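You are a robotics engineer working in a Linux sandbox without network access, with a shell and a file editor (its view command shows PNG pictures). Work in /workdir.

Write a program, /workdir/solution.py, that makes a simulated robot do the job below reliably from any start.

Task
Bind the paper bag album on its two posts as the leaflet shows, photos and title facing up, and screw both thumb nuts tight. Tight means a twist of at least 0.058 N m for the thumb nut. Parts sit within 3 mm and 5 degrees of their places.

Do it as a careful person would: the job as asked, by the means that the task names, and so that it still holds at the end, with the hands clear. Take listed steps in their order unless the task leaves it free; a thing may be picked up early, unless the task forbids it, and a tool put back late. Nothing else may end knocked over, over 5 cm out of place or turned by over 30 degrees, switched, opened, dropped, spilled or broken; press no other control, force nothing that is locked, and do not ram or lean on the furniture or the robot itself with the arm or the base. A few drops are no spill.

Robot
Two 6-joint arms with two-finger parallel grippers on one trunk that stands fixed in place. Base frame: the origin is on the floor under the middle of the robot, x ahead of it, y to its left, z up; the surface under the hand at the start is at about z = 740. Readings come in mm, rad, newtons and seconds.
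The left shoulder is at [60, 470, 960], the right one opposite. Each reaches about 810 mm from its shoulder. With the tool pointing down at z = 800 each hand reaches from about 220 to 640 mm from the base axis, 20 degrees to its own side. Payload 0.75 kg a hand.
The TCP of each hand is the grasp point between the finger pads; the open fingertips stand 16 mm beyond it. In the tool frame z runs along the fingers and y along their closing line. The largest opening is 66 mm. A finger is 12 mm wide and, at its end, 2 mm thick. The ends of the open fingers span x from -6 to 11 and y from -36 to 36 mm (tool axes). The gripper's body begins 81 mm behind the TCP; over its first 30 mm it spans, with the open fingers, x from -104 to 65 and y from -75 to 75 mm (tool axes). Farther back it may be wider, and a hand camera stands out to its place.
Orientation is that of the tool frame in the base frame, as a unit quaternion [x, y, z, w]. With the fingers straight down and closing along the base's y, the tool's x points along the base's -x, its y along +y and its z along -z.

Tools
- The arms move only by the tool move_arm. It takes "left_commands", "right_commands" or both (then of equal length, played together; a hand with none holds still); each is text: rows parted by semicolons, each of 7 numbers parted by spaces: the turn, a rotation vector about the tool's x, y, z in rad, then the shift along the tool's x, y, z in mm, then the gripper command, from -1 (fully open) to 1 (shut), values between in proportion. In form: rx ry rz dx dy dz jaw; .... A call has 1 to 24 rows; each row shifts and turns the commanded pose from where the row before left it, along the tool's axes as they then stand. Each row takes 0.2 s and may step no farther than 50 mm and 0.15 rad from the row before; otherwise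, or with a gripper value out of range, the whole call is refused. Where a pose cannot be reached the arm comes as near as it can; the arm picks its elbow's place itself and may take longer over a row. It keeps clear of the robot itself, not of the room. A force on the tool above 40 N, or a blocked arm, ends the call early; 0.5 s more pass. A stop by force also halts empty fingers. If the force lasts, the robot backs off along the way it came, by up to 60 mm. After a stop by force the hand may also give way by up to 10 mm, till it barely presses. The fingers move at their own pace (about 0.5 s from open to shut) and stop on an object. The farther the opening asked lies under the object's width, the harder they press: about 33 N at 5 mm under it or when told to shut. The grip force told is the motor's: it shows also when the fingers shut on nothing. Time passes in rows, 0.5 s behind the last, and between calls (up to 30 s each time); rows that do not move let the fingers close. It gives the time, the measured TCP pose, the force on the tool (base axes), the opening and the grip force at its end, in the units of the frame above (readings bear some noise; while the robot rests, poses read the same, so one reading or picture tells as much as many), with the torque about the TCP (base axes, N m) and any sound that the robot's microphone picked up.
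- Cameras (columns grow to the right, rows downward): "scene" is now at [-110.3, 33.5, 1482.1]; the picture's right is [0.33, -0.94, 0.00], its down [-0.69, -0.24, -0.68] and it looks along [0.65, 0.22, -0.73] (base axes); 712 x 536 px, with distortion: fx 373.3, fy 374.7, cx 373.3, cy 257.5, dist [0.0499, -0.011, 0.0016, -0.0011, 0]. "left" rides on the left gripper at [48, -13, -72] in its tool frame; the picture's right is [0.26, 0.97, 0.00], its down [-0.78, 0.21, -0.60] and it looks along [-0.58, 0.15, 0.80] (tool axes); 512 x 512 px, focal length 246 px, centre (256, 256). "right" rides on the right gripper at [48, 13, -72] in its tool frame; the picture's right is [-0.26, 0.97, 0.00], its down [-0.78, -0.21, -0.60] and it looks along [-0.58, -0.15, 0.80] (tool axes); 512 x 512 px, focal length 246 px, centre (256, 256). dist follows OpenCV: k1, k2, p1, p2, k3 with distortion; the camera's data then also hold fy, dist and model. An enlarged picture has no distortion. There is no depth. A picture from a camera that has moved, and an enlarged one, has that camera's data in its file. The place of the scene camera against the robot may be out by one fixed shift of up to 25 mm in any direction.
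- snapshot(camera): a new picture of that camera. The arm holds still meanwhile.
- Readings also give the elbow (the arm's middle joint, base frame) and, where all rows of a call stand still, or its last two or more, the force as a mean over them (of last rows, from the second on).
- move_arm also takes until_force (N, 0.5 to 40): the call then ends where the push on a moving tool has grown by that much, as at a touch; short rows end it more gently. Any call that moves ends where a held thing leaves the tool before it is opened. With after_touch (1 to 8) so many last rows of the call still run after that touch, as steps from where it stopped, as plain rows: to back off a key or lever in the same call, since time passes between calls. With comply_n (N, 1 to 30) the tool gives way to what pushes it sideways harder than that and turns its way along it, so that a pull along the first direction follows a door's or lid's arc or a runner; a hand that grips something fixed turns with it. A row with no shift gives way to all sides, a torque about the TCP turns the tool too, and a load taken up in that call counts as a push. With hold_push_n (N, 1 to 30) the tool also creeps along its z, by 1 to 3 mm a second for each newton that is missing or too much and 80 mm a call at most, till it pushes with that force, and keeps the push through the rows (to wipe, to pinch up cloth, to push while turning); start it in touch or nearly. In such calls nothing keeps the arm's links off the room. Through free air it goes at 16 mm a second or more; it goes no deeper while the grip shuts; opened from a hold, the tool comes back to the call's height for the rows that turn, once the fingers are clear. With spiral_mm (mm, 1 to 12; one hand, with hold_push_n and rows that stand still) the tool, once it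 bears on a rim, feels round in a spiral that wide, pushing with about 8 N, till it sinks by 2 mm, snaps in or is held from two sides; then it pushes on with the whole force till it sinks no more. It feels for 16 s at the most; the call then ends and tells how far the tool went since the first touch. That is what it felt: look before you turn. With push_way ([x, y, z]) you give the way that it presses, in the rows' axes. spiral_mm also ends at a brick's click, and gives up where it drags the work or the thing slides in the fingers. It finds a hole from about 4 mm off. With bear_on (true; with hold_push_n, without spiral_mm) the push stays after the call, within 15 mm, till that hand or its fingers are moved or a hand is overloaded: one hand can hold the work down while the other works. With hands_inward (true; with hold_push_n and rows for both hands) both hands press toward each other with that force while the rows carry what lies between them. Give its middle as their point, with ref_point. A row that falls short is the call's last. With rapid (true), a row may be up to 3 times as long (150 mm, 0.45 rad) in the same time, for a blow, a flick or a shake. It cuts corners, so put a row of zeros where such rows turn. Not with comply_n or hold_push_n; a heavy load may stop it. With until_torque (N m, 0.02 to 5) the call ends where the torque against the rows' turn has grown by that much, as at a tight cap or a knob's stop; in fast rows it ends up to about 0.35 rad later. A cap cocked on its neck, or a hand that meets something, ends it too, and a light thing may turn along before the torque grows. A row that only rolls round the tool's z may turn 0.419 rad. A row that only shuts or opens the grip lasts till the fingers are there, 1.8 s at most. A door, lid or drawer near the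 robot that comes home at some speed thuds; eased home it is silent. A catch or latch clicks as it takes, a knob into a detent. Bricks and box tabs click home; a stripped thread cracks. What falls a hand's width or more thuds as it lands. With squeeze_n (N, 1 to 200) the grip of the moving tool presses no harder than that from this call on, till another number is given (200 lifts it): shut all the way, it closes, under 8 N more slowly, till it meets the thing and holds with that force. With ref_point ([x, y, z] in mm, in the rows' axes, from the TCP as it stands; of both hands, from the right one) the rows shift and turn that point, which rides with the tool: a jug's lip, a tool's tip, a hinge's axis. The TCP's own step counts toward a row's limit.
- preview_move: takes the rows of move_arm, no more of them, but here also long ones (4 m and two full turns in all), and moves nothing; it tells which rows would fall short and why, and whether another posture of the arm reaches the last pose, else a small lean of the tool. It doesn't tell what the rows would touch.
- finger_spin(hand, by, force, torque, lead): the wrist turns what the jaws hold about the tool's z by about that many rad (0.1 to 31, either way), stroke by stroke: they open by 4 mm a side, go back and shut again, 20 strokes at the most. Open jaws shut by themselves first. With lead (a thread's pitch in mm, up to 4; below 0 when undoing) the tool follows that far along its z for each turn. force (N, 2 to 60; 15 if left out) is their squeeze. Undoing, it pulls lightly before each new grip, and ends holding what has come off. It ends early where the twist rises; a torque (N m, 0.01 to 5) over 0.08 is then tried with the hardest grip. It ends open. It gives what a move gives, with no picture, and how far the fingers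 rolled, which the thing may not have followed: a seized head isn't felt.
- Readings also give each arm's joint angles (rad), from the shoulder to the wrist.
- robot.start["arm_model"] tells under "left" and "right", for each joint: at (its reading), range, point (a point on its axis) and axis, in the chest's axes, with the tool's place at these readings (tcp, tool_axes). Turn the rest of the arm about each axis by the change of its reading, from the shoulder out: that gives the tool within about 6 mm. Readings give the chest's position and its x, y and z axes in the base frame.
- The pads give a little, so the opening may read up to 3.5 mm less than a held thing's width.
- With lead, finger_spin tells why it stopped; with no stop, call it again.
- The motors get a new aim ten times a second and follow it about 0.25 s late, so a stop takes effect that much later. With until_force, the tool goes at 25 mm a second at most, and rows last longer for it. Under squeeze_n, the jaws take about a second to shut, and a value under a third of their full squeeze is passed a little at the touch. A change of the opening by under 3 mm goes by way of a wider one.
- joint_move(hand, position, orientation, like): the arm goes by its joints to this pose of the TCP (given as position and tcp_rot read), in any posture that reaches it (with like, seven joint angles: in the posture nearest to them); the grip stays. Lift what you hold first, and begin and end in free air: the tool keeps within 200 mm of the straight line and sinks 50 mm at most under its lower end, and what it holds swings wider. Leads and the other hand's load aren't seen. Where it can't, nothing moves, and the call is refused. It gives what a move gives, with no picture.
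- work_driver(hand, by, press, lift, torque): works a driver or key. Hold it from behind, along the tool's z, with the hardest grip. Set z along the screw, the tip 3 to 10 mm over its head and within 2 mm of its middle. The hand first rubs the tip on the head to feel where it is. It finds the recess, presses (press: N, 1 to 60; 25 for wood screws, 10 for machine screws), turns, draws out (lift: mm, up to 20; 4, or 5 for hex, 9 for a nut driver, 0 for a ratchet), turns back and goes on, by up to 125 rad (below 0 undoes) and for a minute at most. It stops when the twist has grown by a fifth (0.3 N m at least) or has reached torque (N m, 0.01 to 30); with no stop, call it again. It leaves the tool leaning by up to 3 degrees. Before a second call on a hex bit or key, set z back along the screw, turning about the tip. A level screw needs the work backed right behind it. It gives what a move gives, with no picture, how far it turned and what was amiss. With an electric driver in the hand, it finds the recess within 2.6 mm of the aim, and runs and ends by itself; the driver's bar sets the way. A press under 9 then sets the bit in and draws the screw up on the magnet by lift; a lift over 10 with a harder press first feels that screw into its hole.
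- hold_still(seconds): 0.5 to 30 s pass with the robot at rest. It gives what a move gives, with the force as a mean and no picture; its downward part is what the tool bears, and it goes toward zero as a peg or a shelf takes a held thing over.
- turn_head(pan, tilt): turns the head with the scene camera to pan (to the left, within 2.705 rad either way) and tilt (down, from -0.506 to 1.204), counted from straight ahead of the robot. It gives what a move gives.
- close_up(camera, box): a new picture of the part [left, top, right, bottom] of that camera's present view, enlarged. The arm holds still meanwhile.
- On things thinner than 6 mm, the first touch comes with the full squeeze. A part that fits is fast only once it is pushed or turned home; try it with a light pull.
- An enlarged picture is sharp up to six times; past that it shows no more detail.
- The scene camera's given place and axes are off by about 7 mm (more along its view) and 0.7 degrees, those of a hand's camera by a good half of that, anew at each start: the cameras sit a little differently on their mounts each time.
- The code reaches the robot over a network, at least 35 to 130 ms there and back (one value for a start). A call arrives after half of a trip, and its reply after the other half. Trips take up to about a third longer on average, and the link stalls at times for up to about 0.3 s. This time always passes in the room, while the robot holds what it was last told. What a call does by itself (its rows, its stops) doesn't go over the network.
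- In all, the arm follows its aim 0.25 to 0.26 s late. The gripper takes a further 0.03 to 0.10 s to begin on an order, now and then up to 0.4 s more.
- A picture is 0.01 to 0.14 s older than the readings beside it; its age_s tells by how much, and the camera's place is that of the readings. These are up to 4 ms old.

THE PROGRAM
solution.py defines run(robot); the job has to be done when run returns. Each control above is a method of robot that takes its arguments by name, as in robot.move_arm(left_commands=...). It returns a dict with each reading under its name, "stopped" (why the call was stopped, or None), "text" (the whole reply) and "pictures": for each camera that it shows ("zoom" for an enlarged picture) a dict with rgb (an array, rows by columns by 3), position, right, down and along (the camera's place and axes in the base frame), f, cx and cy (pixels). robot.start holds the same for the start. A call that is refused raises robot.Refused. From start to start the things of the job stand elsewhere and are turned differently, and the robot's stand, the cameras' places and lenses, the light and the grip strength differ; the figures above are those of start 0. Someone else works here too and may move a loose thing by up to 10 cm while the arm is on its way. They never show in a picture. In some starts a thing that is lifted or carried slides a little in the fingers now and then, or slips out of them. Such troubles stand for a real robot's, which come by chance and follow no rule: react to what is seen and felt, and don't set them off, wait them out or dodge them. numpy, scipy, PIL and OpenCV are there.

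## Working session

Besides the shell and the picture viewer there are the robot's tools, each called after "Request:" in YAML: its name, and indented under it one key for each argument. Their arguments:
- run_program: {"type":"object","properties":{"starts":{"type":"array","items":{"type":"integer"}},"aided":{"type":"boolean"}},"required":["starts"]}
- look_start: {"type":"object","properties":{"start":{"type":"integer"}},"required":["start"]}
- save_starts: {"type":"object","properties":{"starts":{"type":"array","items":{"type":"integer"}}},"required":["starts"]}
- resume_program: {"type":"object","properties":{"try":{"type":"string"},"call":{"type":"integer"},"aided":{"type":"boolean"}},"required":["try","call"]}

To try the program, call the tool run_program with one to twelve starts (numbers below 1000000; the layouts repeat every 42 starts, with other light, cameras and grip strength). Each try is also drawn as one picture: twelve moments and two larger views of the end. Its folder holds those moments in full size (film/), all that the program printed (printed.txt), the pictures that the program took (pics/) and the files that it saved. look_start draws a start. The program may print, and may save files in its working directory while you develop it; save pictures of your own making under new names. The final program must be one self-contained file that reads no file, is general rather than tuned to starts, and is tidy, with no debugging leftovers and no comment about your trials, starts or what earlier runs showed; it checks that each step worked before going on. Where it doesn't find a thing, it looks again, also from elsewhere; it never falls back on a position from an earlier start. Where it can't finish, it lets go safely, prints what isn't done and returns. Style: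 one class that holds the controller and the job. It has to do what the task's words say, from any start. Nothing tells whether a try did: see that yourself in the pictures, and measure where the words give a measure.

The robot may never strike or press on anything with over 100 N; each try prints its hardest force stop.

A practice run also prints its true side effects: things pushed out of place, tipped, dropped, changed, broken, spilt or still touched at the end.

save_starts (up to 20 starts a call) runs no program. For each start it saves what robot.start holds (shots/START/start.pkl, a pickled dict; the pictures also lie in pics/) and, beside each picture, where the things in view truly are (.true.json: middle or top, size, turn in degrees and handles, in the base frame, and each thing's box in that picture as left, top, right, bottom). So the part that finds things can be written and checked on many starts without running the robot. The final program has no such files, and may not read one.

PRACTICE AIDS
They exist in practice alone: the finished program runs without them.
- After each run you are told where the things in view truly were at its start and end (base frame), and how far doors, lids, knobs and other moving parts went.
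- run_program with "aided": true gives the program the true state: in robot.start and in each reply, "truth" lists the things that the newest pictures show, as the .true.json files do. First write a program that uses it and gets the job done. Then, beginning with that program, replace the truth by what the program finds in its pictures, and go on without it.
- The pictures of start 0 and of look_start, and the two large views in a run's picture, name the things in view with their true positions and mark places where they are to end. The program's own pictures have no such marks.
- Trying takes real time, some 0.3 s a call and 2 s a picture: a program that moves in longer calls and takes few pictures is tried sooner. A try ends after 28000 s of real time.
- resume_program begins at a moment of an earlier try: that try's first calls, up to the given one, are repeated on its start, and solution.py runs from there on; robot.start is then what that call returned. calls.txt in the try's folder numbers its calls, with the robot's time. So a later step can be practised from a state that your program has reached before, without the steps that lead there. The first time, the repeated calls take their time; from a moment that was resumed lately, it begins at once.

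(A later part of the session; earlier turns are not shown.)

```bash
cd /workdir; cat > /tmp/a.py <<'E'
import json,glob,pickle
import numpy as np
for s in range(46):
    T={}
    for c in ('scene','left','right'):
        for x in json.load(open(f'shots/{s}/pics/000_{c}.true.json'))['things']:
            T[(x['name'],tuple(x['centre']))]=x
    t=list(T.values())
    d=pickle.load(open(f'shots/{s}/start.pkl','rb'))
    b=[x for x in t if 'board' in x['name']][0]
    B=np.array(b['centre'])
    print(s,'board',b['centre'],b['yaw'], 'L',d['left_position'],'R', d['right_position'], set(x['name'] for x in t)-{'binding project board','floral front cover','paper bag page','post-bound back cover','spacer strip','thumb nut'})
    print('     strips',[(int(x['centre'][0]-B[0]),int(x['centre'][1]-B[1]),int(x['centre'][2]),int(x['yaw']),x['tilt']) for x in t if 'strip' in x['name']])
    print('     nuts',[(int(x['centre'][0]-B[0]),int(x['centre'][1]-B[1]),int(x['centre'][2]),x['tilt']) for x in t if 'nut' in x['name']], 'pages', sorted([(int(x['centre'][0]-B[0]),int(x['centre'][1]-B[1])) for x in t if 'page' in x['name'] or 'cover' in x['name']])!=[(-118, -235), (-60, -235), (-2, -235), (40, 0), (56, -235), (117, -235)])
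E
python3 /tmp/a.py
```

```text
0 board [465.0, 180.0, 774.0] -90.0 L [335.0, 114.7, 1010.6] R [265.3, -117.8, 1089.4] set()
     strips [(76, 126, 760, -132, 0), (-116, 80, 760, -75, 0), (-65, 221, 760, -74, 0), (55, 306, 770, -90, 0)]
     nuts [(62, -128, 765, 0), (-77, -83, 765, 0)] pages False
1 board [465.0, 180.0, 774.0] -90.0 L [319.0, 155.1, 1043.8] R [374.0, -186.9, 1010.9] set()
     strips [(-14, 130, 760, -144, 0), (-111, 3, 760, -95, 0), (-127, 169, 760, 31, 0), (-56, 293, 760, -37, 0)]
     nuts [(-70, -116, 765, 0), (-39, -43, 765, 0)] pages False
2 board [415.0, 130.0, 774.0] -90.0 L [340.3, 98.7, 1041.7] R [303.8, -182.8, 1128.1] set()
     strips [(-132, 72, 760, -172, 0), (55, 212, 770, -90, 0), (95, 99, 760, 88, 0), (-96, 299, 760, 92, 0)]
     nuts [(138, 259, 765, 0), (-73, -2, 765, 0)] pages False
3 board [465.0, 180.0, 774.0] -90.0 L [320.2, 151.1, 1012.1] R [420.1, -767.2, 992.2] set()
     strips [(-126, 145, 760, 40, 0), (-95, -35, 760, -10, 0), (-105, 252, 760, -68, 0), (-4, 104, 760, 120, 0)]
     nuts [(199, -42, 747, 180), (157, 113, 765, 0)] pages False
4 board [465.0, -20.0, 774.0] -90.0 L [354.1, 14.2, 1009.2] R [430.3, -375.3, 1064.3] set()
     strips [(-77, -70, 760, -8, 0), (-146, 196, 760, 6, 0), (-88, 316, 760, 131, 0), (-70, 79, 760, -11, 0)]
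     nuts [(-8, -96, 765, 0), (36, 314, 765, 0)] pages False
5 board [515.0, -20.0, 774.0] -90.0 L [351.5, 41.0, 1009.8] R [377.0, -257.9, 1038.8] set()
     strips [(-89, 308, 760, 76, 0), (-52, 35, 760, -15, 0), (-94, 126, 760, -95, 0), (55, 306, 770, -90, 0)]
     nuts [(121, 356, 750, 38), (134, 225, 765, 0)] pages False
6 board [515.0, 30.0, 774.0] -90.0 L [284.7, 55.8, 1078.0] R [444.1, -367.7, 1040.6] set()
     strips [(119, -116, 760, 131, 0), (-73, 297, 760, -33, 0), (112, 137, 760, -87, 0), (55, 306, 770, -90, 0)]
     nuts [(-126, 214, 765, 0), (10, 128, 765, 0)] pages False
7 board [465.0, 130.0, 774.0] -90.0 L [335.5, 113.2, 1010.6] R [352.5, -225.3, 1054.5] set()
     strips [(55, 165, 770, -90, 0), (-67, 276, 760, 18, 0), (-85, 124, 760, -112, 0), (124, 277, 760, -168, 0)]
     nuts [(-147, -95, 765, 0), (-181, -32, 747, 0)] pages False
8 board [465.0, 80.0, 774.0] -90.0 L [335.6, 112.8, 1010.7] R [322.3, -147.0, 1032.5] set()
     strips [(-92, -43, 760, -138, 0), (-35, 172, 760, -175, 0), (-140, 111, 760, -28, 0), (115, 145, 760, 161, 0)]
     nuts [(1, -89, 765, 0), (151, 323, 765, 0)] pages False
9 board [515.0, 30.0, 774.0] -90.0 L [278.9, 80.8, 1051.8] R [280.7, -761.6, 1089.9] set()
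     strips [(69, 297, 760, -9, 0), (60, 148, 760, 30, 0), (-122, 128, 760, 178, 0), (-122, 302, 760, -150, 0)]
     nuts [(17, -100, 765, 0), (115, 294, 765, 0)] pages False
10 board [415.0, 130.0, 774.0] -90.0 L [332.5, 123.2, 1054.2] R [383.9, -238.8, 1036.6] set()
     strips [(-87, -15, 760, 128, 0), (-108, 84, 760, 138, 0), (83, 297, 760, -178, 0), (-93, 303, 760, 70, 0)]
     nuts [(-126, 196, 765, 0)] pages False
11 board [465.0, 180.0, 774.0] -90.0 L [261.7, 126.0, 1094.5] R [311.7, -168.4, 1061.7] set()
     strips [(-31, 156, 760, 167, 0), (-121, 128, 760, 71, 0), (148, 233, 760, 5, 0), (65, 131, 760, -2, 0)]
     nuts [(-84, -23, 765, 0), (-71, -91, 765, 0)] pages False
12 board [465.0, 180.0, 774.0] -90.0 L [367.9, 199.4, 1011.5] R [325.3, -140.0, 1010.9] set()
     strips [(73, 113, 760, -110, 0), (-126, -18, 760, 41, 0), (55, 259, 770, -90, 0), (-64, 296, 760, -85, 0)]
     nuts [(32, 294, 765, 0), (176, 89, 747, 0)] pages False
13 board [465.0, 30.0, 774.0] -90.0 L [340.7, 95.6, 1010.6] R [321.1, -268.4, 1132.8] set()
     strips [(-137, 227, 760, 23, 0), (28, 127, 760, -71, 0), (-94, -43, 760, -6, 0), (-107, 108, 760, 52, 0)]
     nuts [(105, 120, 765, 0), (22, 277, 765, 0)] pages False
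14 board [465.0, -70.0, 774.0] -90.0 L [289.4, 21.8, 1059.7] R [350.8, -411.3, 1068.2] set()
     strips [(128, -129, 760, 60, 0), (-86, 160, 760, 88, 0), (-84, 66, 760, -90, 0), (-102, 236, 760, -20, 0)]
     nuts [(-103, 23, 765, 0), (93, 135, 765, 0)] pages False
15 board [465.0, 80.0, 774.0] -90.0 L [278.0, 83.0, 1065.0] R [337.7, -246.9, 1046.1] set()
     strips [(-45, 166, 760, -14, 0), (55, 212, 770, -90, 0), (-107, 181, 760, -8, 0), (123, 135, 760, 88, 0)]
     nuts [(2, -111, 765, 0), (-89, 73, 765, 0)] pages False
16 board [465.0, 80.0, 774.0] -90.0 L [337.0, 109.0, 1010.1] R [364.1, -205.9, 1051.6] set()
     strips [(-115, -121, 760, 77, 0), (-49, 292, 760, 27, 0), (-137, 205, 760, 23, 0), (-52, 90, 760, -81, 0)]
     nuts [(71, 119, 765, 0)] pages False
17 board [415.0, -70.0, 774.0] -90.0 L [289.7, -14.2, 1009.4] R [383.7, -436.0, 1041.6] set()
     strips [(55, 165, 770, -90, 0), (-139, 240, 760, -174, 0), (-76, 130, 760, -72, 0), (55, 306, 770, -90, 0)]
     nuts [(89, 89, 765, 0), (145, 16, 765, 0)] pages False
18 board [465.0, -20.0, 774.0] -90.0 L [289.2, 20.9, 1035.8] R [393.1, -361.2, 1057.1] set()
     strips [(-119, -24, 760, 124, 0), (-89, 106, 760, 146, 0), (-82, 314, 760, 101, 0), (84, 275, 760, 5, 0)]
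     nuts [(78, 118, 765, 0), (-10, 227, 765, 0)] pages False
19 board [465.0, -20.0, 774.0] -90.0 L [353.3, 21.8, 1008.4] R [421.6, -371.2, 1081.6] set()
     strips [(153, 103, 760, 172, 0), (55, 212, 770, -90, 0), (-126, 114, 760, -35, 0), (-49, 289, 760, 137, 0)]
     nuts [(-3, 151, 765, 0), (66, 264, 765, 0)] pages False
20 board [465.0, -20.0, 774.0] -90.0 L [353.1, 34.0, 1034.4] R [370.0, -330.7, 1059.0] set()
     strips [(-66, -94, 760, 97, 0), (155, -41, 760, 3, 0), (-114, 242, 760, -109, 0), (-99, 323, 760, -108, 0)]
     nuts [(122, 138, 765, 0), (-122, 96, 765, 0)] pages False
21 board [515.0, 80.0, 774.0] -90.0 L [337.9, 106.0, 1033.8] R [348.1, -231.3, 1035.5] set()
     strips [(61, 235, 760, 159, 0), (-121, 68, 760, -133, 0), (-147, 208, 760, 161, 0), (-26, 187, 760, 7, 0)]
     nuts [(71, 121, 765, 0), (28, 108, 765, 0)] pages False
22 board [515.0, 30.0, 774.0] -90.0 L [352.5, 36.9, 1008.8] R [287.0, -208.0, 1130.1] set()
     strips [(88, -126, 760, -101, 0), (-77, -73, 760, -18, 0), (-115, 293, 760, -80, 0), (-131, 47, 760, 45, 0)]
     nuts [(59, 394, 748, 90), (-41, 194, 765, 0)] pages False
23 board [465.0, 30.0, 774.0] -90.0 L [354.8, 10.7, 1011.9] R [292.5, -199.6, 1099.3] set()
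     strips [(84, 135, 760, -171, 0), (-129, 148, 760, -140, 0), (-39, 328, 760, -75, 0), (-34, 193, 760, -180, 0)]
     nuts [(-60, 86, 765, 0), (-121, 35, 765, 0)] pages False
24 board [465.0, 80.0, 774.0] -90.0 L [344.1, 82.0, 1009.7] R [371.6, -253.8, 1044.3] set()
     strips [(67, 268, 760, -7, 0), (135, 273, 760, -178, 0), (-84, 119, 760, -61, 0), (-128, 264, 760, -27, 0)]
     nuts [(15, 111, 765, 0)] pages False
25 board [465.0, 30.0, 774.0] -90.0 L [290.1, 0.3, 1009.3] R [371.6, -347.3, 1066.9] set()
     strips [(-74, 49, 760, -42, 0), (55, 212, 770, -90, 0), (55, 259, 770, -90, 0), (-112, 186, 760, -5, 0)]
     nuts [(36, 352, 748, 90), (-25, -90, 765, 0)] pages False
26 board [465.0, 80.0, 774.0] -90.0 L [281.1, 73.0, 1059.6] R [312.1, -168.3, 1070.4] set()
     strips [(-105, 182, 760, -60, 0), (-137, 18, 760, 149, 0), (45, 217, 760, 25, 0), (123, 304, 760, 177, 0)]
     nuts [(-101, -155, 765, 0), (111, 101, 765, 0)] pages False
27 board [465.0, 80.0, 774.0] -90.0 L [281.7, 69.9, 1076.6] R [353.8, -223.1, 1069.1] set()
     strips [(-24, 262, 760, 176, 0), (145, -100, 760, -9, 0), (53, 189, 760, 147, 0), (-128, 253, 760, -46, 0)]
     nuts [(-121, -9, 765, 0), (-19, 87, 765, 0)] pages False
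28 board [465.0, 80.0, 774.0] -90.0 L [272.2, 101.8, 1078.7] R [298.6, -191.2, 1112.1] set()
     strips [(132, 58, 760, 177, 0), (-58, -7, 760, 170, 0), (-130, 54, 760, -168, 0), (-26, 109, 760, 94, 0)]
     nuts [(149, 298, 765, 0), (-129, 279, 765, 0)] pages False
29 board [465.0, 80.0, 774.0] -90.0 L [344.7, 80.4, 1038.5] R [314.3, -163.5, 1080.7] set()
     strips [(-53, -79, 760, 165, 0), (-61, 95, 760, -24, 0), (-53, 291, 760, 89, 0), (-131, 205, 760, -167, 0)]
     nuts [(-61, 19, 765, 0), (76, 331, 765, 0)] pages False
30 board [465.0, -20.0, 774.0] -90.0 L [285.4, 53.8, 1071.9] R [382.5, -350.5, 1065.5] set()
     strips [(-121, 316, 760, -109, 0), (113, 104, 760, -114, 0), (56, 219, 760, 19, 0), (55, 306, 770, -90, 0)]
     nuts [(-145, -75, 765, 0), (47, 381, 747, 0)] pages False
31 board [465.0, 130.0, 774.0] -90.0 L [320.7, 150.7, 1011.4] R [384.7, -218.8, 1043.2] set()
     strips [(56, 289, 760, -164, 0), (55, 212, 770, -90, 0), (-49, 306, 760, -59, 0), (-80, 14, 760, -8, 0)]
     nuts [(-110, -141, 765, 0), (23, 112, 765, 0)] pages False
32 board [515.0, -20.0, 774.0] -90.0 L [287.6, 37.6, 1068.0] R [368.6, -400.6, 1128.9] set()
     strips [(156, 275, 760, 175, 0), (-28, 286, 760, 170, 0), (-133, 120, 760, -4, 0), (-108, 27, 760, -92, 0)]
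     nuts [(40, 367, 747, 0), (-82, -24, 765, 0)] pages False
33 board [515.0, -20.0, 774.0] -90.0 L [286.5, 43.4, 1069.0] R [336.1, -249.4, 1107.3] set()
     strips [(-143, 134, 760, -165, 0), (-5, 108, 760, -115, 0), (-23, 285, 760, 177, 0), (150, 252, 760, -3, 0)]
     nuts [(-86, -76, 765, 0), (-88, 136, 765, 0)] pages False
34 board [465.0, -20.0, 774.0] -90.0 L [284.8, 55.8, 1067.1] R [318.3, -272.0, 1136.2] set()
     strips [(-89, 99, 760, 177, 0), (-90, 277, 760, -9, 0), (-26, 163, 760, 2, 0), (79, 207, 760, 4, 0)]
     nuts [(-162, 97, 765, 0), (11, 354, 748, 90)] pages False
35 board [465.0, 30.0, 774.0] -90.0 L [351.9, 37.6, 1008.6] R [350.8, -228.3, 1085.6] set()
     strips [(-115, -38, 760, -153, 0), (-103, 257, 760, 81, 0), (-131, 93, 760, 45, 0), (61, 135, 760, 91, 0)]
     nuts [(-31, 212, 765, 0), (116, 89, 765, 0)] pages False
36 board [465.0, 80.0, 774.0] -90.0 L [274.4, 94.9, 1056.1] R [325.3, -140.1, 1011.9] set()
     strips [(-102, 6, 760, -38, 0), (85, -124, 760, -85, 0), (55, 259, 770, -90, 0), (-85, 319, 760, -112, 0)]
     nuts [(135, 85, 765, 0), (21, 325, 765, 0)] pages False
37 board [415.0, 80.0, 774.0] -90.0 L [348.2, 65.7, 1009.9] R [308.3, -174.6, 1071.4] {'album binding leaflet'}
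     strips [(45, 141, 760, -24, 0), (-130, 275, 760, -26, 0), (-61, 109, 760, 5, 0), (55, 306, 770, -90, 0)]
     nuts [(-71, -16, 765, 0), (181, 181, 747, 0)] pages False
38 board [415.0, 80.0, 774.0] -90.0 L [349.6, 57.1, 1009.0] R [346.7, -233.7, 1069.8] {'album binding leaflet'}
     strips [(-68, -65, 760, -148, 0), (142, 286, 760, -19, 0), (-61, 259, 760, -142, 0), (9, 335, 760, -90, 0)]
     nuts [(-34, -152, 765, 0), (-103, 86, 765, 0)] pages False
39 board [465.0, 80.0, 774.0] -90.0 L [347.3, 69.1, 1010.1] R [387.7, -304.4, 1061.4] set()
     strips [(-132, 271, 760, 140, 0), (-74, 85, 760, -157, 0), (-129, 144, 760, -175, 0), (55, 306, 770, -90, 0)]
     nuts [(5, 109, 765, 0), (-153, 37, 765, 0)] pages False
40 board [515.0, -70.0, 774.0] -90.0 L [289.8, -3.5, 1029.4] R [340.2, -354.2, 1046.9] set()
     strips [(-78, 321, 760, 83, 0), (142, 165, 760, 21, 0), (55, 259, 770, -90, 0), (-128, 62, 760, 137, 0)]
     nuts [(-188, -93, 747, 180), (55, 87, 765, 0)] pages False
41 board [465.0, -20.0, 774.0] -90.0 L [349.0, 63.1, 1009.3] R [289.6, -204.1, 1113.6] set()
     strips [(-95, 149, 760, 114, 0), (-147, 268, 760, 4, 0), (-90, 14, 760, 124, 0), (56, 260, 760, 141, 0)]
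     nuts [(-131, 77, 765, 0), (-112, 327, 765, 0)] pages False
42 board [465.0, 180.0, 774.0] -90.0 L [376.9, 181.6, 1011.2] R [326.9, -136.9, 1012.0] set()
     strips [(76, 126, 760, -132, 0), (-116, 80, 760, -75, 0), (-65, 221, 760, -74, 0), (55, 306, 770, -90, 0)]
     nuts [(62, -128, 765, 0), (-77, -83, 765, 0)] pages False
43 board [465.0, 180.0, 774.0] -90.0 L [375.4, 184.4, 1011.3] R [330.5, -714.2, 1058.3] set()
     strips [(-14, 130, 760, -144, 0), (-111, 3, 760, -95, 0), (-127, 169, 760, 31, 0), (-56, 293, 760, -37, 0)]
     nuts [(-70, -116, 765, 0), (-39, -43, 765, 0)] pages False
44 board [415.0, 130.0, 774.0] -90.0 L [271.4, 102.2, 1076.0] R [322.4, -147.0, 1011.2] set()
     strips [(-132, 72, 760, -172, 0), (55, 212, 770, -90, 0), (95, 99, 760, 88, 0), (-96, 299, 760, 92, 0)]
     nuts [(138, 259, 765, 0), (-73, -2, 765, 0)] pages False
45 board [465.0, 180.0, 774.0] -90.0 L [361.7, 210.2, 1038.1] R [341.3, -701.7, 1056.0] set()
     strips [(-126, 145, 760, 40, 0), (-95, -35, 760, -10, 0), (-105, 252, 760, -68, 0), (-4, 104, 760, 120, 0)]
     nuts [(199, -41, 747, 180), (157, 113, 765, 0)] pages False
```

```bash
cd /workdir; cat > solution.py <<'E'
import numpy as np, os, sys
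from scipy.spatial.transform import Rotation as Rot
def run(robot):
    print(os.getcwd(), sys.version, [m for m in dir(robot) if not m.startswith('_')])
    print(robot.start.get('truth'))
    r = robot.move_arm(left_commands=';'.join(['0 0 0 0 30 -5 -1']*12), right_commands=';'.join(['0 0 0 0 -20 0 -1']*12))
    print(r['text']); print(r.keys(), r['pictures'].keys())
    r = robot.snapshot(camera='scene')
    print(r['text'])
    for box in ([370,90,560,240],[380,110,470,180],[460,115,560,190],[375,160,470,235],[450,165,550,240],[360,215,450,295],[455,215,560,360],[270,200,390,330]):
        r = robot.close_up(camera='scene', box=box)
        print(r['text']); print({k:(v if k!='rgb' else v.shape) for k,v in r['pictures']['zoom'].items()})
E
```

```text
(no output)
```

Request:
run_program:
  starts: [0]
  aided: true

```text
start 0: the program ran to its end; ended at 4 s after 10 calls; force stops 0; side effects: none; picture: runs/004_start0/film.png
truly, at the start (base frame, mm): paper bag page middle [521.0, -55.0, 819.0], turned -180.0 degrees; spacer strip middle [541.0, 306.0, 760.0], turned -132.0 degrees; paper bag page middle [347.0, -55.0, 819.0], turned -180.0 degrees; spacer strip middle [349.0, 260.0, 760.0], turned -75.0 degrees; paper bag page middle [463.0, -55.0, 819.0], turned -180.0 degrees; spacer strip middle [400.0, 401.0, 760.0], turned -74.0 degrees; paper bag page middle [405.0, -55.0, 819.0], turned -180.0 degrees; spacer strip middle [520.0, 486.0, 770.0], turned -90.0 degrees; floral front cover middle [582.0, -55.0, 822.0], turned -22.0 degrees; thumb nut middle [527.0, 52.0, 765.0], turned -136.0 degrees; thumb nut middle [388.0, 97.0, 765.0], turned 17.0 degrees; post-bound back cover middle [505.0, 180.0, 826.0], turned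 -90.0 degrees; binding project board middle [465.0, 180.0, 774.0], turned -90.0 degrees
truly, at the end (base frame, mm): paper bag page middle [521.0, -55.0, 819.0], turned -180.0 degrees; spacer strip middle [541.0, 306.0, 760.0], turned -132.0 degrees; paper bag page middle [347.0, -55.0, 819.0], turned -180.0 degrees; spacer strip middle [349.0, 260.0, 760.0], turned -75.0 degrees; paper bag page middle [463.0, -55.0, 819.0], turned -180.0 degrees; spacer strip middle [400.0, 401.0, 760.0], turned -74.0 degrees; paper bag page middle [405.0, -55.0, 819.0], turned -180.0 degrees; spacer strip middle [520.0, 486.0, 770.0], turned -90.0 degrees; floral front cover middle [582.0, -55.0, 822.0], turned -22.0 degrees; thumb nut middle [527.0, 52.0, 765.0], turned -136.0 degrees; thumb nut middle [388.0, 97.0, 765.0], turned 17.0 degrees; post-bound back cover middle [505.0, 180.0, 826.0], turned -90.0 degrees
 'chest axes', 'head pan, tilt', 'truth', 'pictures']) dict_keys([])
taken
3.63 times; it has an f, cx and cy of its own
{'position': array([-110.3,   33.5, 1482.1]), 'right': array([ 0.3276, -0.9448,  0.    ]), 'down': array([-0.69  , -0.2392, -0.6832]), 'along': array([ 0.6455,  0.2238, -0.7303]), 'f': 1356.8, 'cx': 26.0, 'cy': 602.1, 'age_s': 0.023, 'rgb': (539, 712, 3)}
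7.79 times; it has an f, cx and cy of its own
{'position': array([-110.3,   33.5, 1482.1]), 'right': array([ 0.3276, -0.9448,  0.    ]), 'down': array([-0.69  , -0.2392, -0.6832]), 'along': array([ 0.6455,  0.2238, -0.7303]), 'f': 2907.7, 'cx': -45.6, 'cy': 1138.1, 'age_s': 0.027, 'rgb': (539, 712, 3)}
7.22 times; it has an f, cx and cy of its own
{'position': array([-110.3,   33.5, 1482.1]), 'right': array([ 0.3276, -0.9448,  0.    ]), 'down': array([-0.69  , -0.2392, -0.6832]), 'along': array([ 0.6455,  0.2238, -0.7303]), 'f': 2695.3, 'cx': -621.9, 'cy': 1019.1, 'age_s': 0.043, 'rgb': (539, 712, 3)}
7.23 times; it has an f, cx and cy of its own
{'position': array([-110.3,   33.5, 1482.1]), 'right': array([ 0.3276, -0.9448,  0.    ]), 'down': array([-0.69  , -0.2392, -0.6832]), 'along': array([ 0.6455,  0.2238, -0.7303]), 'f': 2698.9, 'cx': 0.9, 'cy': 700.5, 'age_s': 0.037, 'rgb': (539, 712, 3)}
7.21 times; it has an f, cx and cy of its own
{'position': array([-110.3,   33.5, 1482.1]), 'right': array([ 0.3276, -0.9448,  0.    ]), 'down': array([-0.69  , -0.2392, -0.6832]), 'along': array([ 0.6455,  0.2238, -0.7303]), 'f': 2693.1, 'cx': -551.8, 'cy': 663.6, 'age_s': 0.03, 'rgb': (539, 712, 3)}
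6.77 times; it has an f, cx and cy of its own
{'position': array([-110.3,   33.5, 1482.1]), 'right': array([ 0.3276, -0.9448,  0.    ]), 'down': array([-0.69  , -0.2392, -0.6832]), 'along': array([ 0.6455,  0.2238, -0.7303]), 'f': 2525.8, 'cx': 141.9, 'cy': 286.3, 'age_s': 0.024, 'rgb': (539, 712, 3)}
3.75 times; it has an f, cx and cy of its own
{'position': array([-110.3,   33.5, 1482.1]), 'right': array([ 0.3276, -0.9448,  0.    ]), 'down': array([-0.69  , -0.2392, -0.6832]), 'along': array([ 0.6455,  0.2238, -0.7303]), 'f': 1400.5, 'cx': -143.2, 'cy': 158.4, 'age_s': 0.017, 'rgb': (539, 712, 3)}
4.17 times; it has an f, cx and cy of its own
{'position': array([-110.3,   33.5, 1482.1]), 'right': array([ 0.3276, -0.9448,  0.    ]), 'down': array([-0.69  , -0.2392, -0.6832]), 'along': array([ 0.6455,  0.2238, -0.7303]), 'f': 1556.0, 'cx': 535.4, 'cy': 238.5, 'age_s': 0.044, 'rgb': (539, 712, 3)}
```

```bash
cd /workdir; ls -R runs/004_start0; head -60 runs/004_start0/printed.txt | cut -c1-600; cat runs/004_start0/calls.txt
```

```text
runs/004_start0:
calls.txt
film
film.png
pics
printed.txt
solution.py

runs/004_start0/film:
00_0s.png
01_0s.png
02_0s.png
03_3s.png
04_3s.png
05_3s.png
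06_3s.png
07_3s.png
08_3s.png
09_4s.png
10_4s.png
11_4s.png

runs/004_start0/pics:
000_left.json
000_left.png
000_right.json
000_right.png
000_scene.json
000_scene.png
002_scene.json
002_scene.png
003_zoom.json
003_zoom.png
004_zoom.json
004_zoom.png
005_zoom.json
005_zoom.png
006_zoom.json
006_zoom.png
007_zoom.json
007_zoom.png
008_zoom.json
008_zoom.png
009_zoom.json
009_zoom.png
010_zoom.json
010_zoom.png
/workdir/runs/004_start0 3.13.15 (main, Aug  5 2026, 12:25:43) [GCC 15.3.0] ['Refused', 'start']
[{'name': 'paper bag page', 'centre': [521.0, -55.0, 819.0], 'size': [122.0, 110.0, 8.0], 'yaw': -180.0, 'tilt': 91, 'foot_top_z': [758.0, 880.0]}, {'name': 'spacer strip', 'centre': [541.0, 306.0, 760.0], 'size': [16.0, 110.0, 4.0], 'yaw': -132.0, 'tilt': 0, 'foot_top_z': [758.0, 762.0]}, {'name': 'paper bag page', 'centre': [347.0, -55.0, 819.0], 'size': [122.0, 110.0, 8.0], 'yaw': -180.0, 'tilt': 91, 'foot_top_z': [758.0, 880.0]}, {'name': 'spacer strip', 'centre': [349.0, 260.0, 760.0], 'size': [16.0, 110.0, 4.0], 'yaw': -75.0, 'tilt': 0, 'foot_top_z': [758.0, 762.0]}, {'name': 'paper bag 
t: 3.0
left_position: [337.0, 471.5, 1066.4]
left_tcp_rot: [0.002, 1.0, -0.003, -0.016]
left_ft_force: [0.7, 0.6, -4.7]
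left_ft_torque: [-0.05, -0.16, 0.01]
left_grip_width: 66.0
left_gripper_force: 0.0
left_joint angles: [-0.01, -0.25, 0.0, 1.819, 0.007, 1.606, -0.014]
left_elbow: [43.0, 470.0, 1265.0]
right_position: [267.6, -355.4, 1089.4]
right_tcp_rot: [-0.001, 1.0, -0.002, -0.005]
right_ft_force: [5.3, 2.6, 2.4]
right_ft_torque: [0.04, -0.21, -0.02]
right_grip_width: 66.0
right_gripper_force: 0.1
right_joint angles: [0.503, -0.391, 0.0, 1.866, 0.003, 1.679, 0.499]
right_elbow: [7.9, -499.2, 1260.0]
left joints allow a turn about the tool's z of: [2.967, -2.967]
right joints allow a turn about the tool's z of: [2.443, -3.491]
chest position: [0.1, 0.0, 960.0]
chest axes: [[1.0, 0.0, 0.0], [0.0, 1.0, 0.0], [0.0, 0.0, 1.0]]
head pan, tilt: [0.333, 0.819]
dict_keys(['stopped', 'text', 't', 'left_position', 'left_tcp_rot', 'left_ft_force', 'left_ft_torque', 'left_grip_width', 'left_gripper_force', 'left_joint angles', 'left_elbow', 'right_position', 'right_tcp_rot', 'right_ft_force', 'right_ft_torque', 'right_grip_width', 'right_gripper_force', 'right_joint angles', 'right_elbow', "left joints allow a turn about the tool's z of", "right joints allow a turn about the tool's z of", 'chest position', 'chest axes', 'head pan, tilt', 'truth', 'pictures']) dict_keys([])
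taken
3.63 times; it has an f, cx and cy of its own
{'position': array([-110.3,   33.5, 1482.1]), 'right': array([ 0.3276, -0.9448,  0.    ]), 'down': array([-0.69  , -0.2392, -0.6832]), 'along': array([ 0.6455,  0.2238, -0.7303]), 'f': 1356.8, 'cx': 26.0, 'cy': 602.1, 'age_s': 0.023, 'rgb': (539, 712, 3)}
7.79 times; it has an f, cx and cy of its own
{'position': array([-110.3,   33.5, 1482.1]), 'right': array([ 0.3276, -0.9448,  0.    ]), 'down': array([-0.69  , -0.2392, -0.6832]), 'along': array([ 0.6455,  0.2238, -0.7303]), 'f': 2907.7, 'cx': -45.6, 'cy': 1138.1, 'age_s': 0.027, 'rgb': (539, 712, 3)}
7.22 times; it has an f, cx and cy of its own
{'position': array([-110.3,   33.5, 1482.1]), 'right': array([ 0.3276, -0.9448,  0.    ]), 'down': array([-0.69  , -0.2392, -0.6832]), 'along': array([ 0.6455,  0.2238, -0.7303]), 'f': 2695.3, 'cx': -621.9, 'cy': 1019.1, 'age_s': 0.043, 'rgb': (539, 712, 3)}
7.23 times; it has an f, cx and cy of its own
{'position': array([-110.3,   33.5, 1482.1]), 'right': array([ 0.3276, -0.9448,  0.    ]), 'down': array([-0.69  , -0.2392, -0.6832]), 'along': array([ 0.6455,  0.2238, -0.7303]), 'f': 2698.9, 'cx': 0.9, 'cy': 700.5, 'age_s': 0.037, 'rgb': (539, 712, 3)}
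7.21 times; it has an f, cx and cy of its own
{'position': array([-110.3,   33.5, 1482.1]), 'right': array([ 0.3276, -0.9448,  0.    ]), 'down': array([-0.69  , -0.2392, -0.6832]), 'along': array([ 0.6455,  0.2238, -0.7303]), 'f': 2693.1, 'cx': -551.8, 'cy': 663.6, 'age_s': 0.03, 'rgb': (539, 712, 3)}
6.77 times; it has an f, cx and cy of its own
{'position': array([-110.3,   33.5, 1482.1]), 'right': array([ 0.3276, -0.9448,  0.    ]), 'down': array([-0.69  , -0.2392, -0.6832]), 'along': array([ 0.6455,  0.2238, -0.7303]), 'f': 2525.8, 'cx': 141.9, 'cy': 286.3, 'age_s': 0.024, 'rgb': (539, 712, 3)}
3.75 times; it has an f, cx and cy of its own
{'position': array([-110.3,   33.5, 1482.1]), 'right': array([ 0.3276, -0.9448,  0.    ]), 'down': array([-0.69  , -0.2392, -0.6832]), 'along': array([ 0.6455,  0.2238, -0.7303]), 'f': 1400.5, 'cx': -143.2, 'cy': 158.4, 'age_s': 0.017, 'rgb': (539, 712, 3)}
4.17 times; it has an f, cx and cy of its own
{'position': array([-110.3,   33.5, 1482.1]), 'right': array([ 0.3276, -0.9448,  0.    ]), 'down': array([-0.69  , -0.2392, -0.6832]), 'along': array([ 0.6455,  0.2238, -0.7303]), 'f': 1556.0, 'cx': 535.4, 'cy': 238.5, 'age_s': 0.044, 'rgb': (539, 712, 3)}
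1 3.0 s move_arm
2 3.0 s snapshot
3 3.1 s close_up
4 3.1 s close_up
5 3.2 s close_up
6 3.3 s close_up
7 3.3 s close_up
8 3.4 s close_up
9 3.4 s close_up
10 3.5 s close_up
```

View /workdir/runs/004_start0/pics/003_zoom.png

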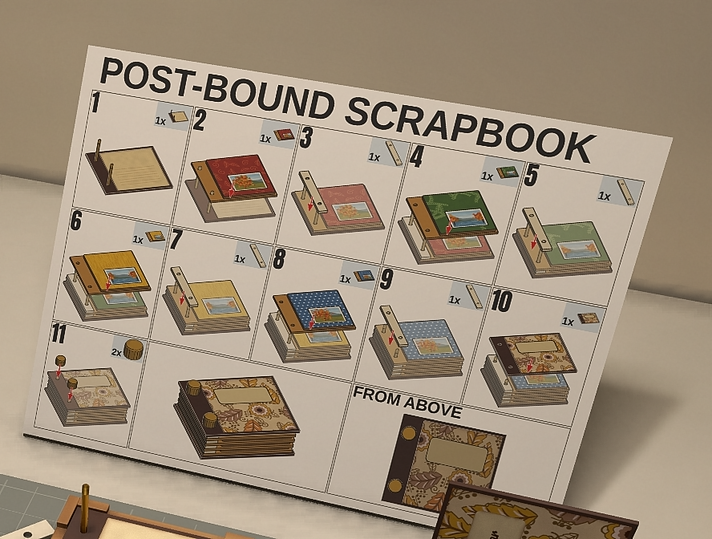

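```bash
cd /workdir; mkdir -p dev; cat > dev/mont.py <<'E'
import sys
from PIL import Image, ImageDraw
def mont(files, out, cols=2, scale=1.0):
    ims=[Image.open(f).convert('RGB') for f in files]
    W=int(max(i.size[0] for i in ims)*scale);H=int(max(i.size[1] for i in ims)*scale)
    rows=(len(ims)+cols-1)//cols
    o=Image.new('RGB',(W*cols,H*rows))
    for i,im in enumerate(ims):
        im=im.resize((int(im.size[0]*scale),int(im.size[1]*scale)),Image.LANCZOS)
        ImageDraw.Draw(im).text((3,3),'/'.join(files[i].split('/')[-3:]).replace('pics/',''),fill=(0,255,255))
        o.paste(im,((i%cols)*W,(i//cols)*H))
    o.save(out)
if __name__=='__main__':
    mont(sys.argv[4:],sys.argv[1],int(sys.argv[2]),float(sys.argv[3]))
E
python3 dev/mont.py /tmp/m.png 2 1 runs/004_start0/pics/00{4,5,6,7}_zoom.png; python3 dev/mont.py /tmp/m2.png 2 1 runs/004_start0/pics/0{08,09,10}_zoom.png runs/004_start0/pics/002_scene.png
```

```text
(no output)
```

View /tmp/m.png

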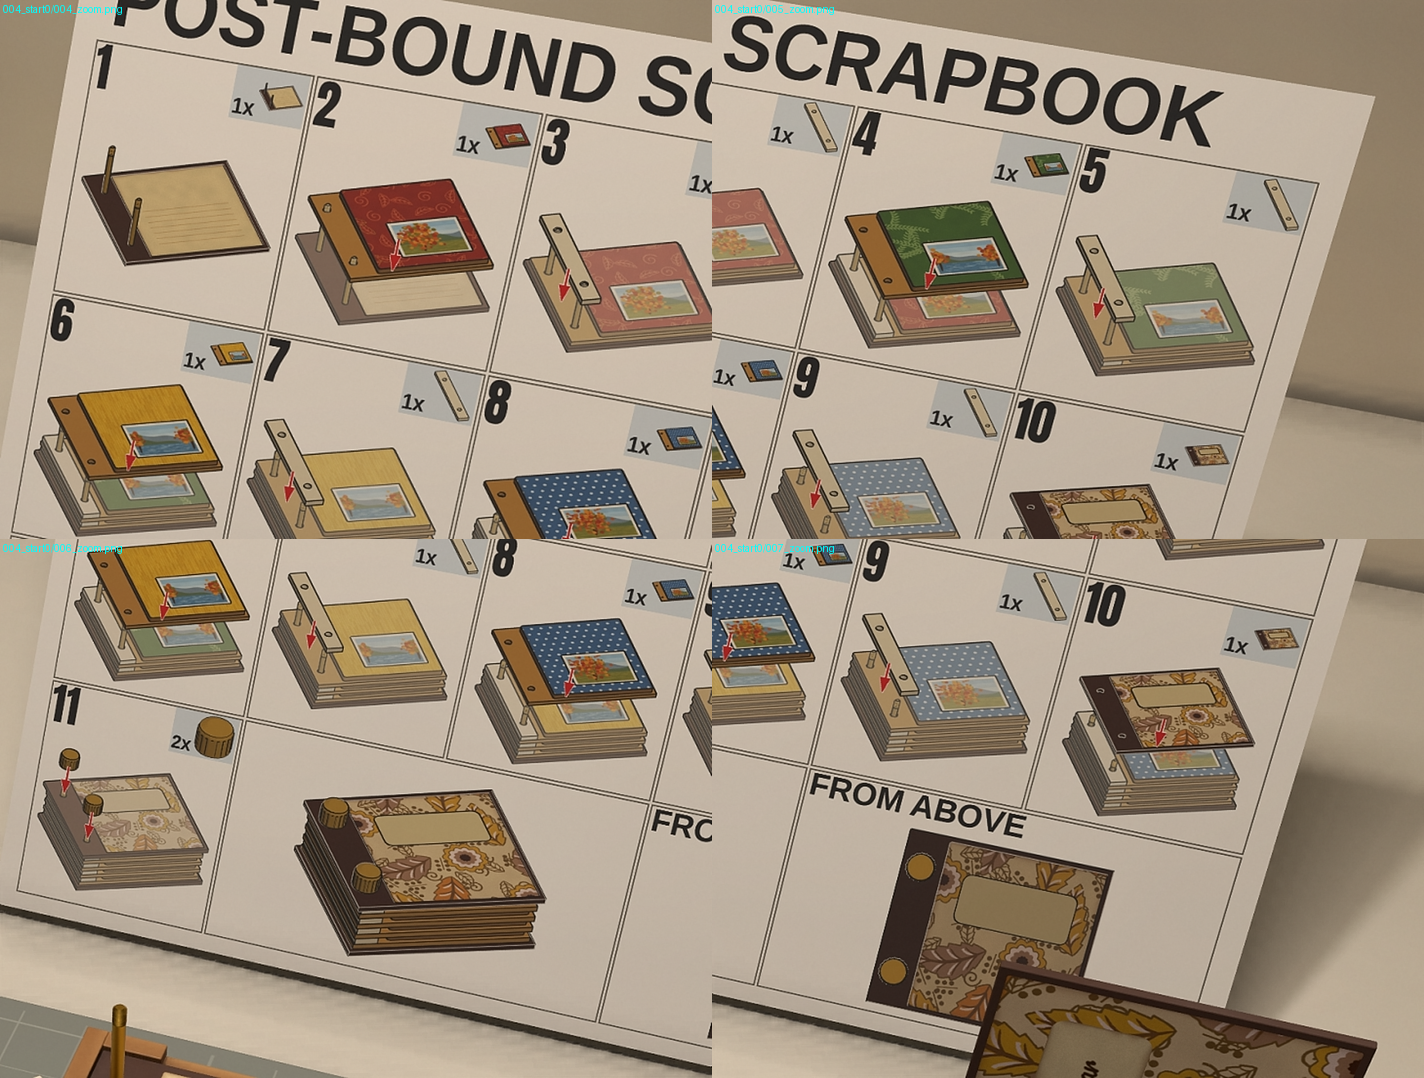

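View /tmp/m2.png

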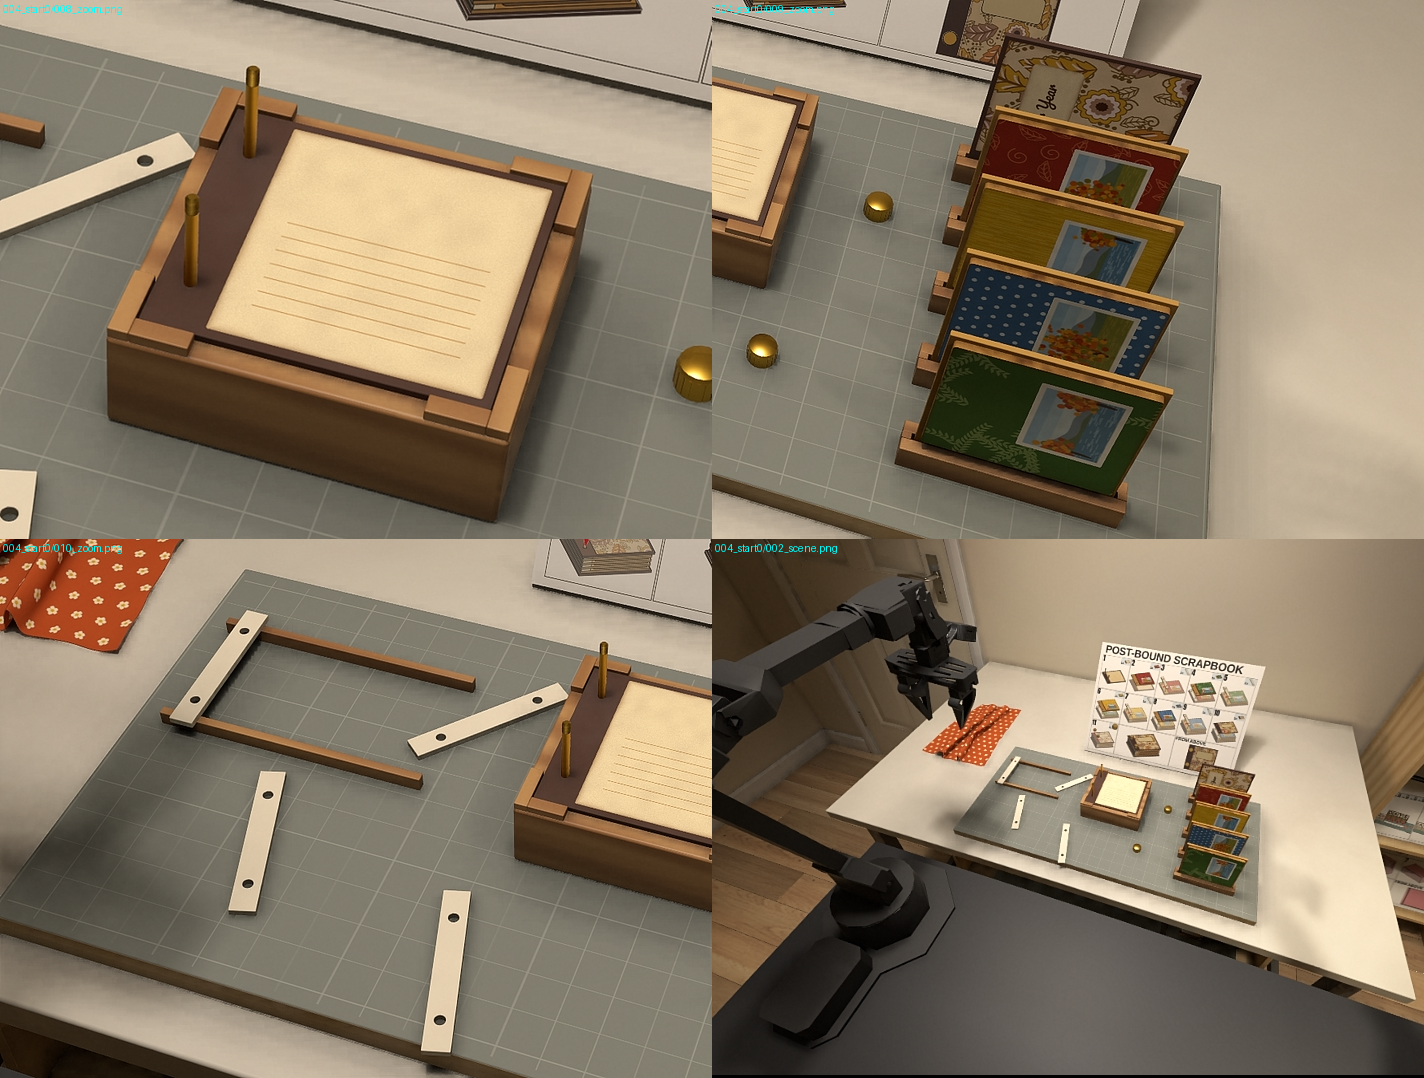

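```bash
cd /workdir; cat > dev/lib0.py <<'E'
import numpy as np, os, sys, pickle
from scipy.spatial.transform import Rotation as Rot
np.set_printoptions(precision=2, suppress=True, linewidth=200)
DOWN=np.diag([-1.,1,-1])
def rz(a): return Rot.from_euler('z',a,degrees=True).as_matrix()
def ry(a): return Rot.from_euler('y',a,degrees=True).as_matrix()
def rx(a): return Rot.from_euler('x',a,degrees=True).as_matrix()
class Bot:
    def __init__(s,robot):
        s.robot=robot; s.r=robot.start; s.log=[('start',{},robot.start)]
        s.cmd={h:s.pose(h) for h in ('left','right')}
        s.jaw={h:-1. for h in ('left','right')}
    def call(s,name,**k):
        r=getattr(s.robot,name)(**k)
        s.log.append((name,k,r))
        if 'left_position' in r: s.r=r
        return r
    def save(s): pickle.dump(s.log,open('log.pkl','wb'))
    def pose(s,h): return np.array(s.r[h+'_position']),Rot.from_quat(s.r[h+'_tcp_rot']).as_matrix()
    def rows(s,h,p,R,jaw,step=30,astep=0.12,n=None):
        p0,R0=s.cmd[h]
        rv=Rot.from_matrix(R0.T@R).as_rotvec()
        n=n or max(1,int(np.ceil(max(np.linalg.norm(p-p0)/step,np.linalg.norm(rv)/astep))))
        out=[]
        for i in range(n):
            Ri=R0@Rot.from_rotvec(rv*i/n).as_matrix()
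            d=Ri.T@(p-p0)/n
            out.append(' '.join('%.5f'%v for v in [*(rv/n),*d,jaw]))
        return out
    def go(s,h,p=None,R=None,jaw=None,step=30,astep=0.12,n=None,tail=0,quiet=False,**k):
        p=s.cmd[h][0] if p is None else np.array(p,float); R=s.cmd[h][1] if R is None else R
        jaw=s.jaw[h] if jaw is None else jaw
        rows=s.rows(h,p,R,jaw,step,astep,n)+['0 0 0 0 0 0 %.4f'%jaw]*tail
        for i in range(0,len(rows),24):
            r=s.call('move_arm',**{h+'_commands':';'.join(rows[i:i+24])},**k)
            if r['stopped']: break
        s.cmd[h]=(p,R); s.jaw[h]=jaw
        pm,Rm=s.pose(h)
        if not quiet: print(len(s.log)-1,h,'t',r['t'],'cmd',p,'err',pm-p,np.degrees(Rot.from_matrix(Rm@R.T).as_rotvec()),'F',r[h+'_ft_force'],'w',r[h+'_grip_width'],r[h+'_gripper_force'],r['stopped'] or '')
        return r
E
cat > solution.py <<'E'
import sys; sys.path.insert(0,'/workdir/dev')
from lib0 import *
import time
def run(robot):
    b=Bot(robot)
    b.go('left',[400,330,950],DOWN)
    for i in range(3): b.go('left')
    for ax in range(3):
        for sg in (1,-1):
            for i in range(8):
                d=np.zeros(3); d[ax]=sg*0.7
                b.go('left',b.cmd['left'][0]+d)
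    for i in range(6): b.go('left',R=rz(0.5)@b.cmd['left'][1])
    for i in range(6): b.go('left',R=rz(-0.5)@b.cmd['left'][1])
    t=time.time()
    r=b.call('snapshot',camera='left'); print(r.keys(),time.time()-t)
    for jaw in (0,0.5,1,-1):
        b.go('left',jaw=jaw); r=b.call('snapshot',camera='left')
    for p in ([480,230,900],[500,235,880],[420,200,920]):
        b.go('left',p,DOWN); b.call('snapshot',camera='left')
    b.go('left',[480,230,900],rz(180)@DOWN if False else rz(-90)@DOWN); b.call('snapshot',camera='left')
    b.save()
E
```

```text
(no output)
```

Request:
run_program:
  starts: [0]

```text
start 0: the program ran to its end; ended at 61 s after 81 calls; force stops 0; side effects: none; picture: runs/005_start0/film.png
truly, at the start (base frame, mm): paper bag page middle [521.0, -55.0, 819.0], turned -180.0 degrees; spacer strip middle [541.0, 306.0, 760.0], turned -132.0 degrees; paper bag page middle [347.0, -55.0, 819.0], turned -180.0 degrees; spacer strip middle [349.0, 260.0, 760.0], turned -75.0 degrees; paper bag page middle [463.0, -55.0, 819.0], turned -180.0 degrees; spacer strip middle [400.0, 401.0, 760.0], turned -74.0 degrees; paper bag page middle [405.0, -55.0, 819.0], turned -180.0 degrees; spacer strip middle [520.0, 486.0, 770.0], turned -90.0 degrees; floral front cover middle [582.0, -55.0, 822.0], turned -22.0 degrees; thumb nut middle [527.0, 52.0, 765.0], turned -136.0 degrees; thumb nut middle [388.0, 97.0, 765.0], turned 17.0 degrees; post-bound back cover middle [505.0, 180.0, 826.0], turned -90.0 degrees; binding project board middle [465.0, 180.0, 774.0], turned -90.0 degrees
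truly, at the end (base frame, mm): paper bag page middle [521.0, -55.0, 819.0], turned -180.0 degrees; spacer strip middle [541.0, 306.0, 760.0], turned -132.0 degrees; paper bag page middle [347.0, -55.0, 819.0], turned -180.0 degrees; spacer strip middle [349.0, 260.0, 760.0], turned -75.0 degrees; paper bag page middle [463.0, -55.0, 819.0], turned -180.0 degrees; spacer strip middle [400.0, 401.0, 760.0], turned -74.0 degrees; paper bag page middle [405.0, -55.0, 819.0], turned -180.0 degrees; spacer strip middle [520.0, 486.0, 770.0], turned -90.0 degrees; floral front cover middle [582.0, -55.0, 822.0], turned -22.0 degrees; thumb nut middle [527.0, 52.0, 765.0], turned -136.0 degrees; thumb nut middle [388.0, 97.0, 765.0], turned 17.0 degrees; post-bound back cover middle [505.0, 180.0, 826.0], turned -90.0 degrees; binding project board middle [465.0, 180.0, 774.0], turned -90.0 degrees; album binding leaflet middle [792.0, 123.0, 873.0], turned -90.0 degrees
 0.92  0.  ] F [4.0, -1.1, 0.0] w 66.0 0.1 
51 left t 39.5 cmd [400.  330.  950.7] err [-0.7  0.  -3.1] [-0.23  0.8   0.  ] F [4.6, -2.0, 0.0] w 66.0 0.1 
52 left t 40.2 cmd [400. 330. 950.] err [-0.3 -0.1 -2.4] [-0.34  0.57  0.  ] F [3.2, -1.6, 0.0] w 66.0 0.0 
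53 left t 41.0 cmd [400. 330. 950.] err [-0.3 -0.2 -2.3] [-0.35  0.57 -0.04] F [1.6, 0.5, -0.4] w 66.0 0.1 
54 left t 41.7 cmd [400. 330. 950.] err [-0.3 -0.3 -2.3] [-0.46  0.57 -0.31] F [2.2, -0.5, -0.5] w 66.0 0.1 
55 left t 42.5 cmd [400. 330. 950.] err [-0.4 -0.4 -2.2] [-0.35  0.57 -0.24] F [1.8, -0.4, -0.8] w 66.0 0.0 
56 left t 43.2 cmd [400. 330. 950.] err [-0.4 -0.4 -2.2] [-0.47  0.56 -0.28] F [1.6, 0.1, -2.0] w 66.0 0.2 
57 left t 44.0 cmd [400. 330. 950.] err [-0.4 -0.5 -2.1] [-0.47  0.56 -0.32] F [1.8, -0.1, -1.6] w 66.0 0.0 
58 left t 44.7 cmd [400. 330. 950.] err [-0.4 -0.6 -2.1] [-0.47  0.56 -0.36] F [1.6, 0.4, -1.8] w 66.0 0.0 
59 left t 45.5 cmd [400. 330. 950.] err [-0.5 -0.6 -2. ] [-0.47  0.56  0.14] F [0.9, -0.2, -0.8] w 66.0 0.1 
60 left t 46.2 cmd [400. 330. 950.] err [-0.5 -0.9 -1.8] [-0.58  0.56  0.29] F [2.5, -1.4, 0.8] w 66.0 0.1 
61 left t 47.0 cmd [400. 330. 950.] err [-0.5 -0.9 -1.8] [-0.47  0.57  0.33] F [1.1, -0.9, -0.2] w 66.0 0.1 
62 left t 47.7 cmd [400. 330. 950.] err [-0.5 -0.9 -1.8] [-0.46  0.57  0.26] F [0.9, -0.7, 0.4] w 66.0 0.0 
63 left t 48.5 cmd [400. 330. 950.] err [-0.5 -0.9 -1.8] [-0.58  0.57  0.3 ] F [1.0, -1.7, 0.4] w 66.0 0.0 
64 left t 49.2 cmd [400. 330. 950.] err [-0.6 -0.9 -1.8] [-0.57  0.57  0.34] F [2.1, -1.8, 0.6] w 66.0 0.0 
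dict_keys(['stopped', 'text', 'taken', 'pictures']) 0.7661440372467041
66 left t 50.2 cmd [400. 330. 950.] err [-0.6 -0.9 -1.7] [-0.57  0.57 -0.11] F [1.1, -1.2, 0.0] w 33.0 0.1 
68 left t 51.2 cmd [400. 330. 950.] err [-0.6 -0.8 -1.7] [-0.57  0.57 -0.11] F [2.5, -1.0, 0.9] w 17.0 0.1 
70 left t 52.2 cmd [400. 330. 950.] err [-0.6 -0.8 -1.7] [-0.57  0.57 -0.11] F [1.5, -2.2, 0.2] w 0.0 25.7 
72 left t 53.4 cmd [400. 330. 950.] err [-0.6 -0.8 -1.7] [-0.69  0.57 -0.11] F [1.6, -2.6, 0.1] w 66.0 0.1 
74 left t 55.0 cmd [480. 230. 900.] err [-1.7  1.4  2.6] [-0.57  0.11  0.  ] F [-8.3, 4.9, -2.2] w 66.0 0.2 
76 left t 55.9 cmd [500. 235. 880.] err [-4.8  0.1  3.1] [-0.34  0.46  0.  ] F [-8.4, 3.3, -0.4] w 66.0 0.0 
78 left t 57.3 cmd [420. 200. 920.] err [ 3.  -1.3 -8.7] [0.23 1.03 0.  ] F [7.9, -5.3, -0.8] w 66.0 0.0 
80 left t 60.7 cmd [480. 230. 900.] err [-1.5 -2.3  3.7] [-0.41 -0.08 -0.  ] F [-8.7, 3.7, -1.2] w 66.0 0.0
```

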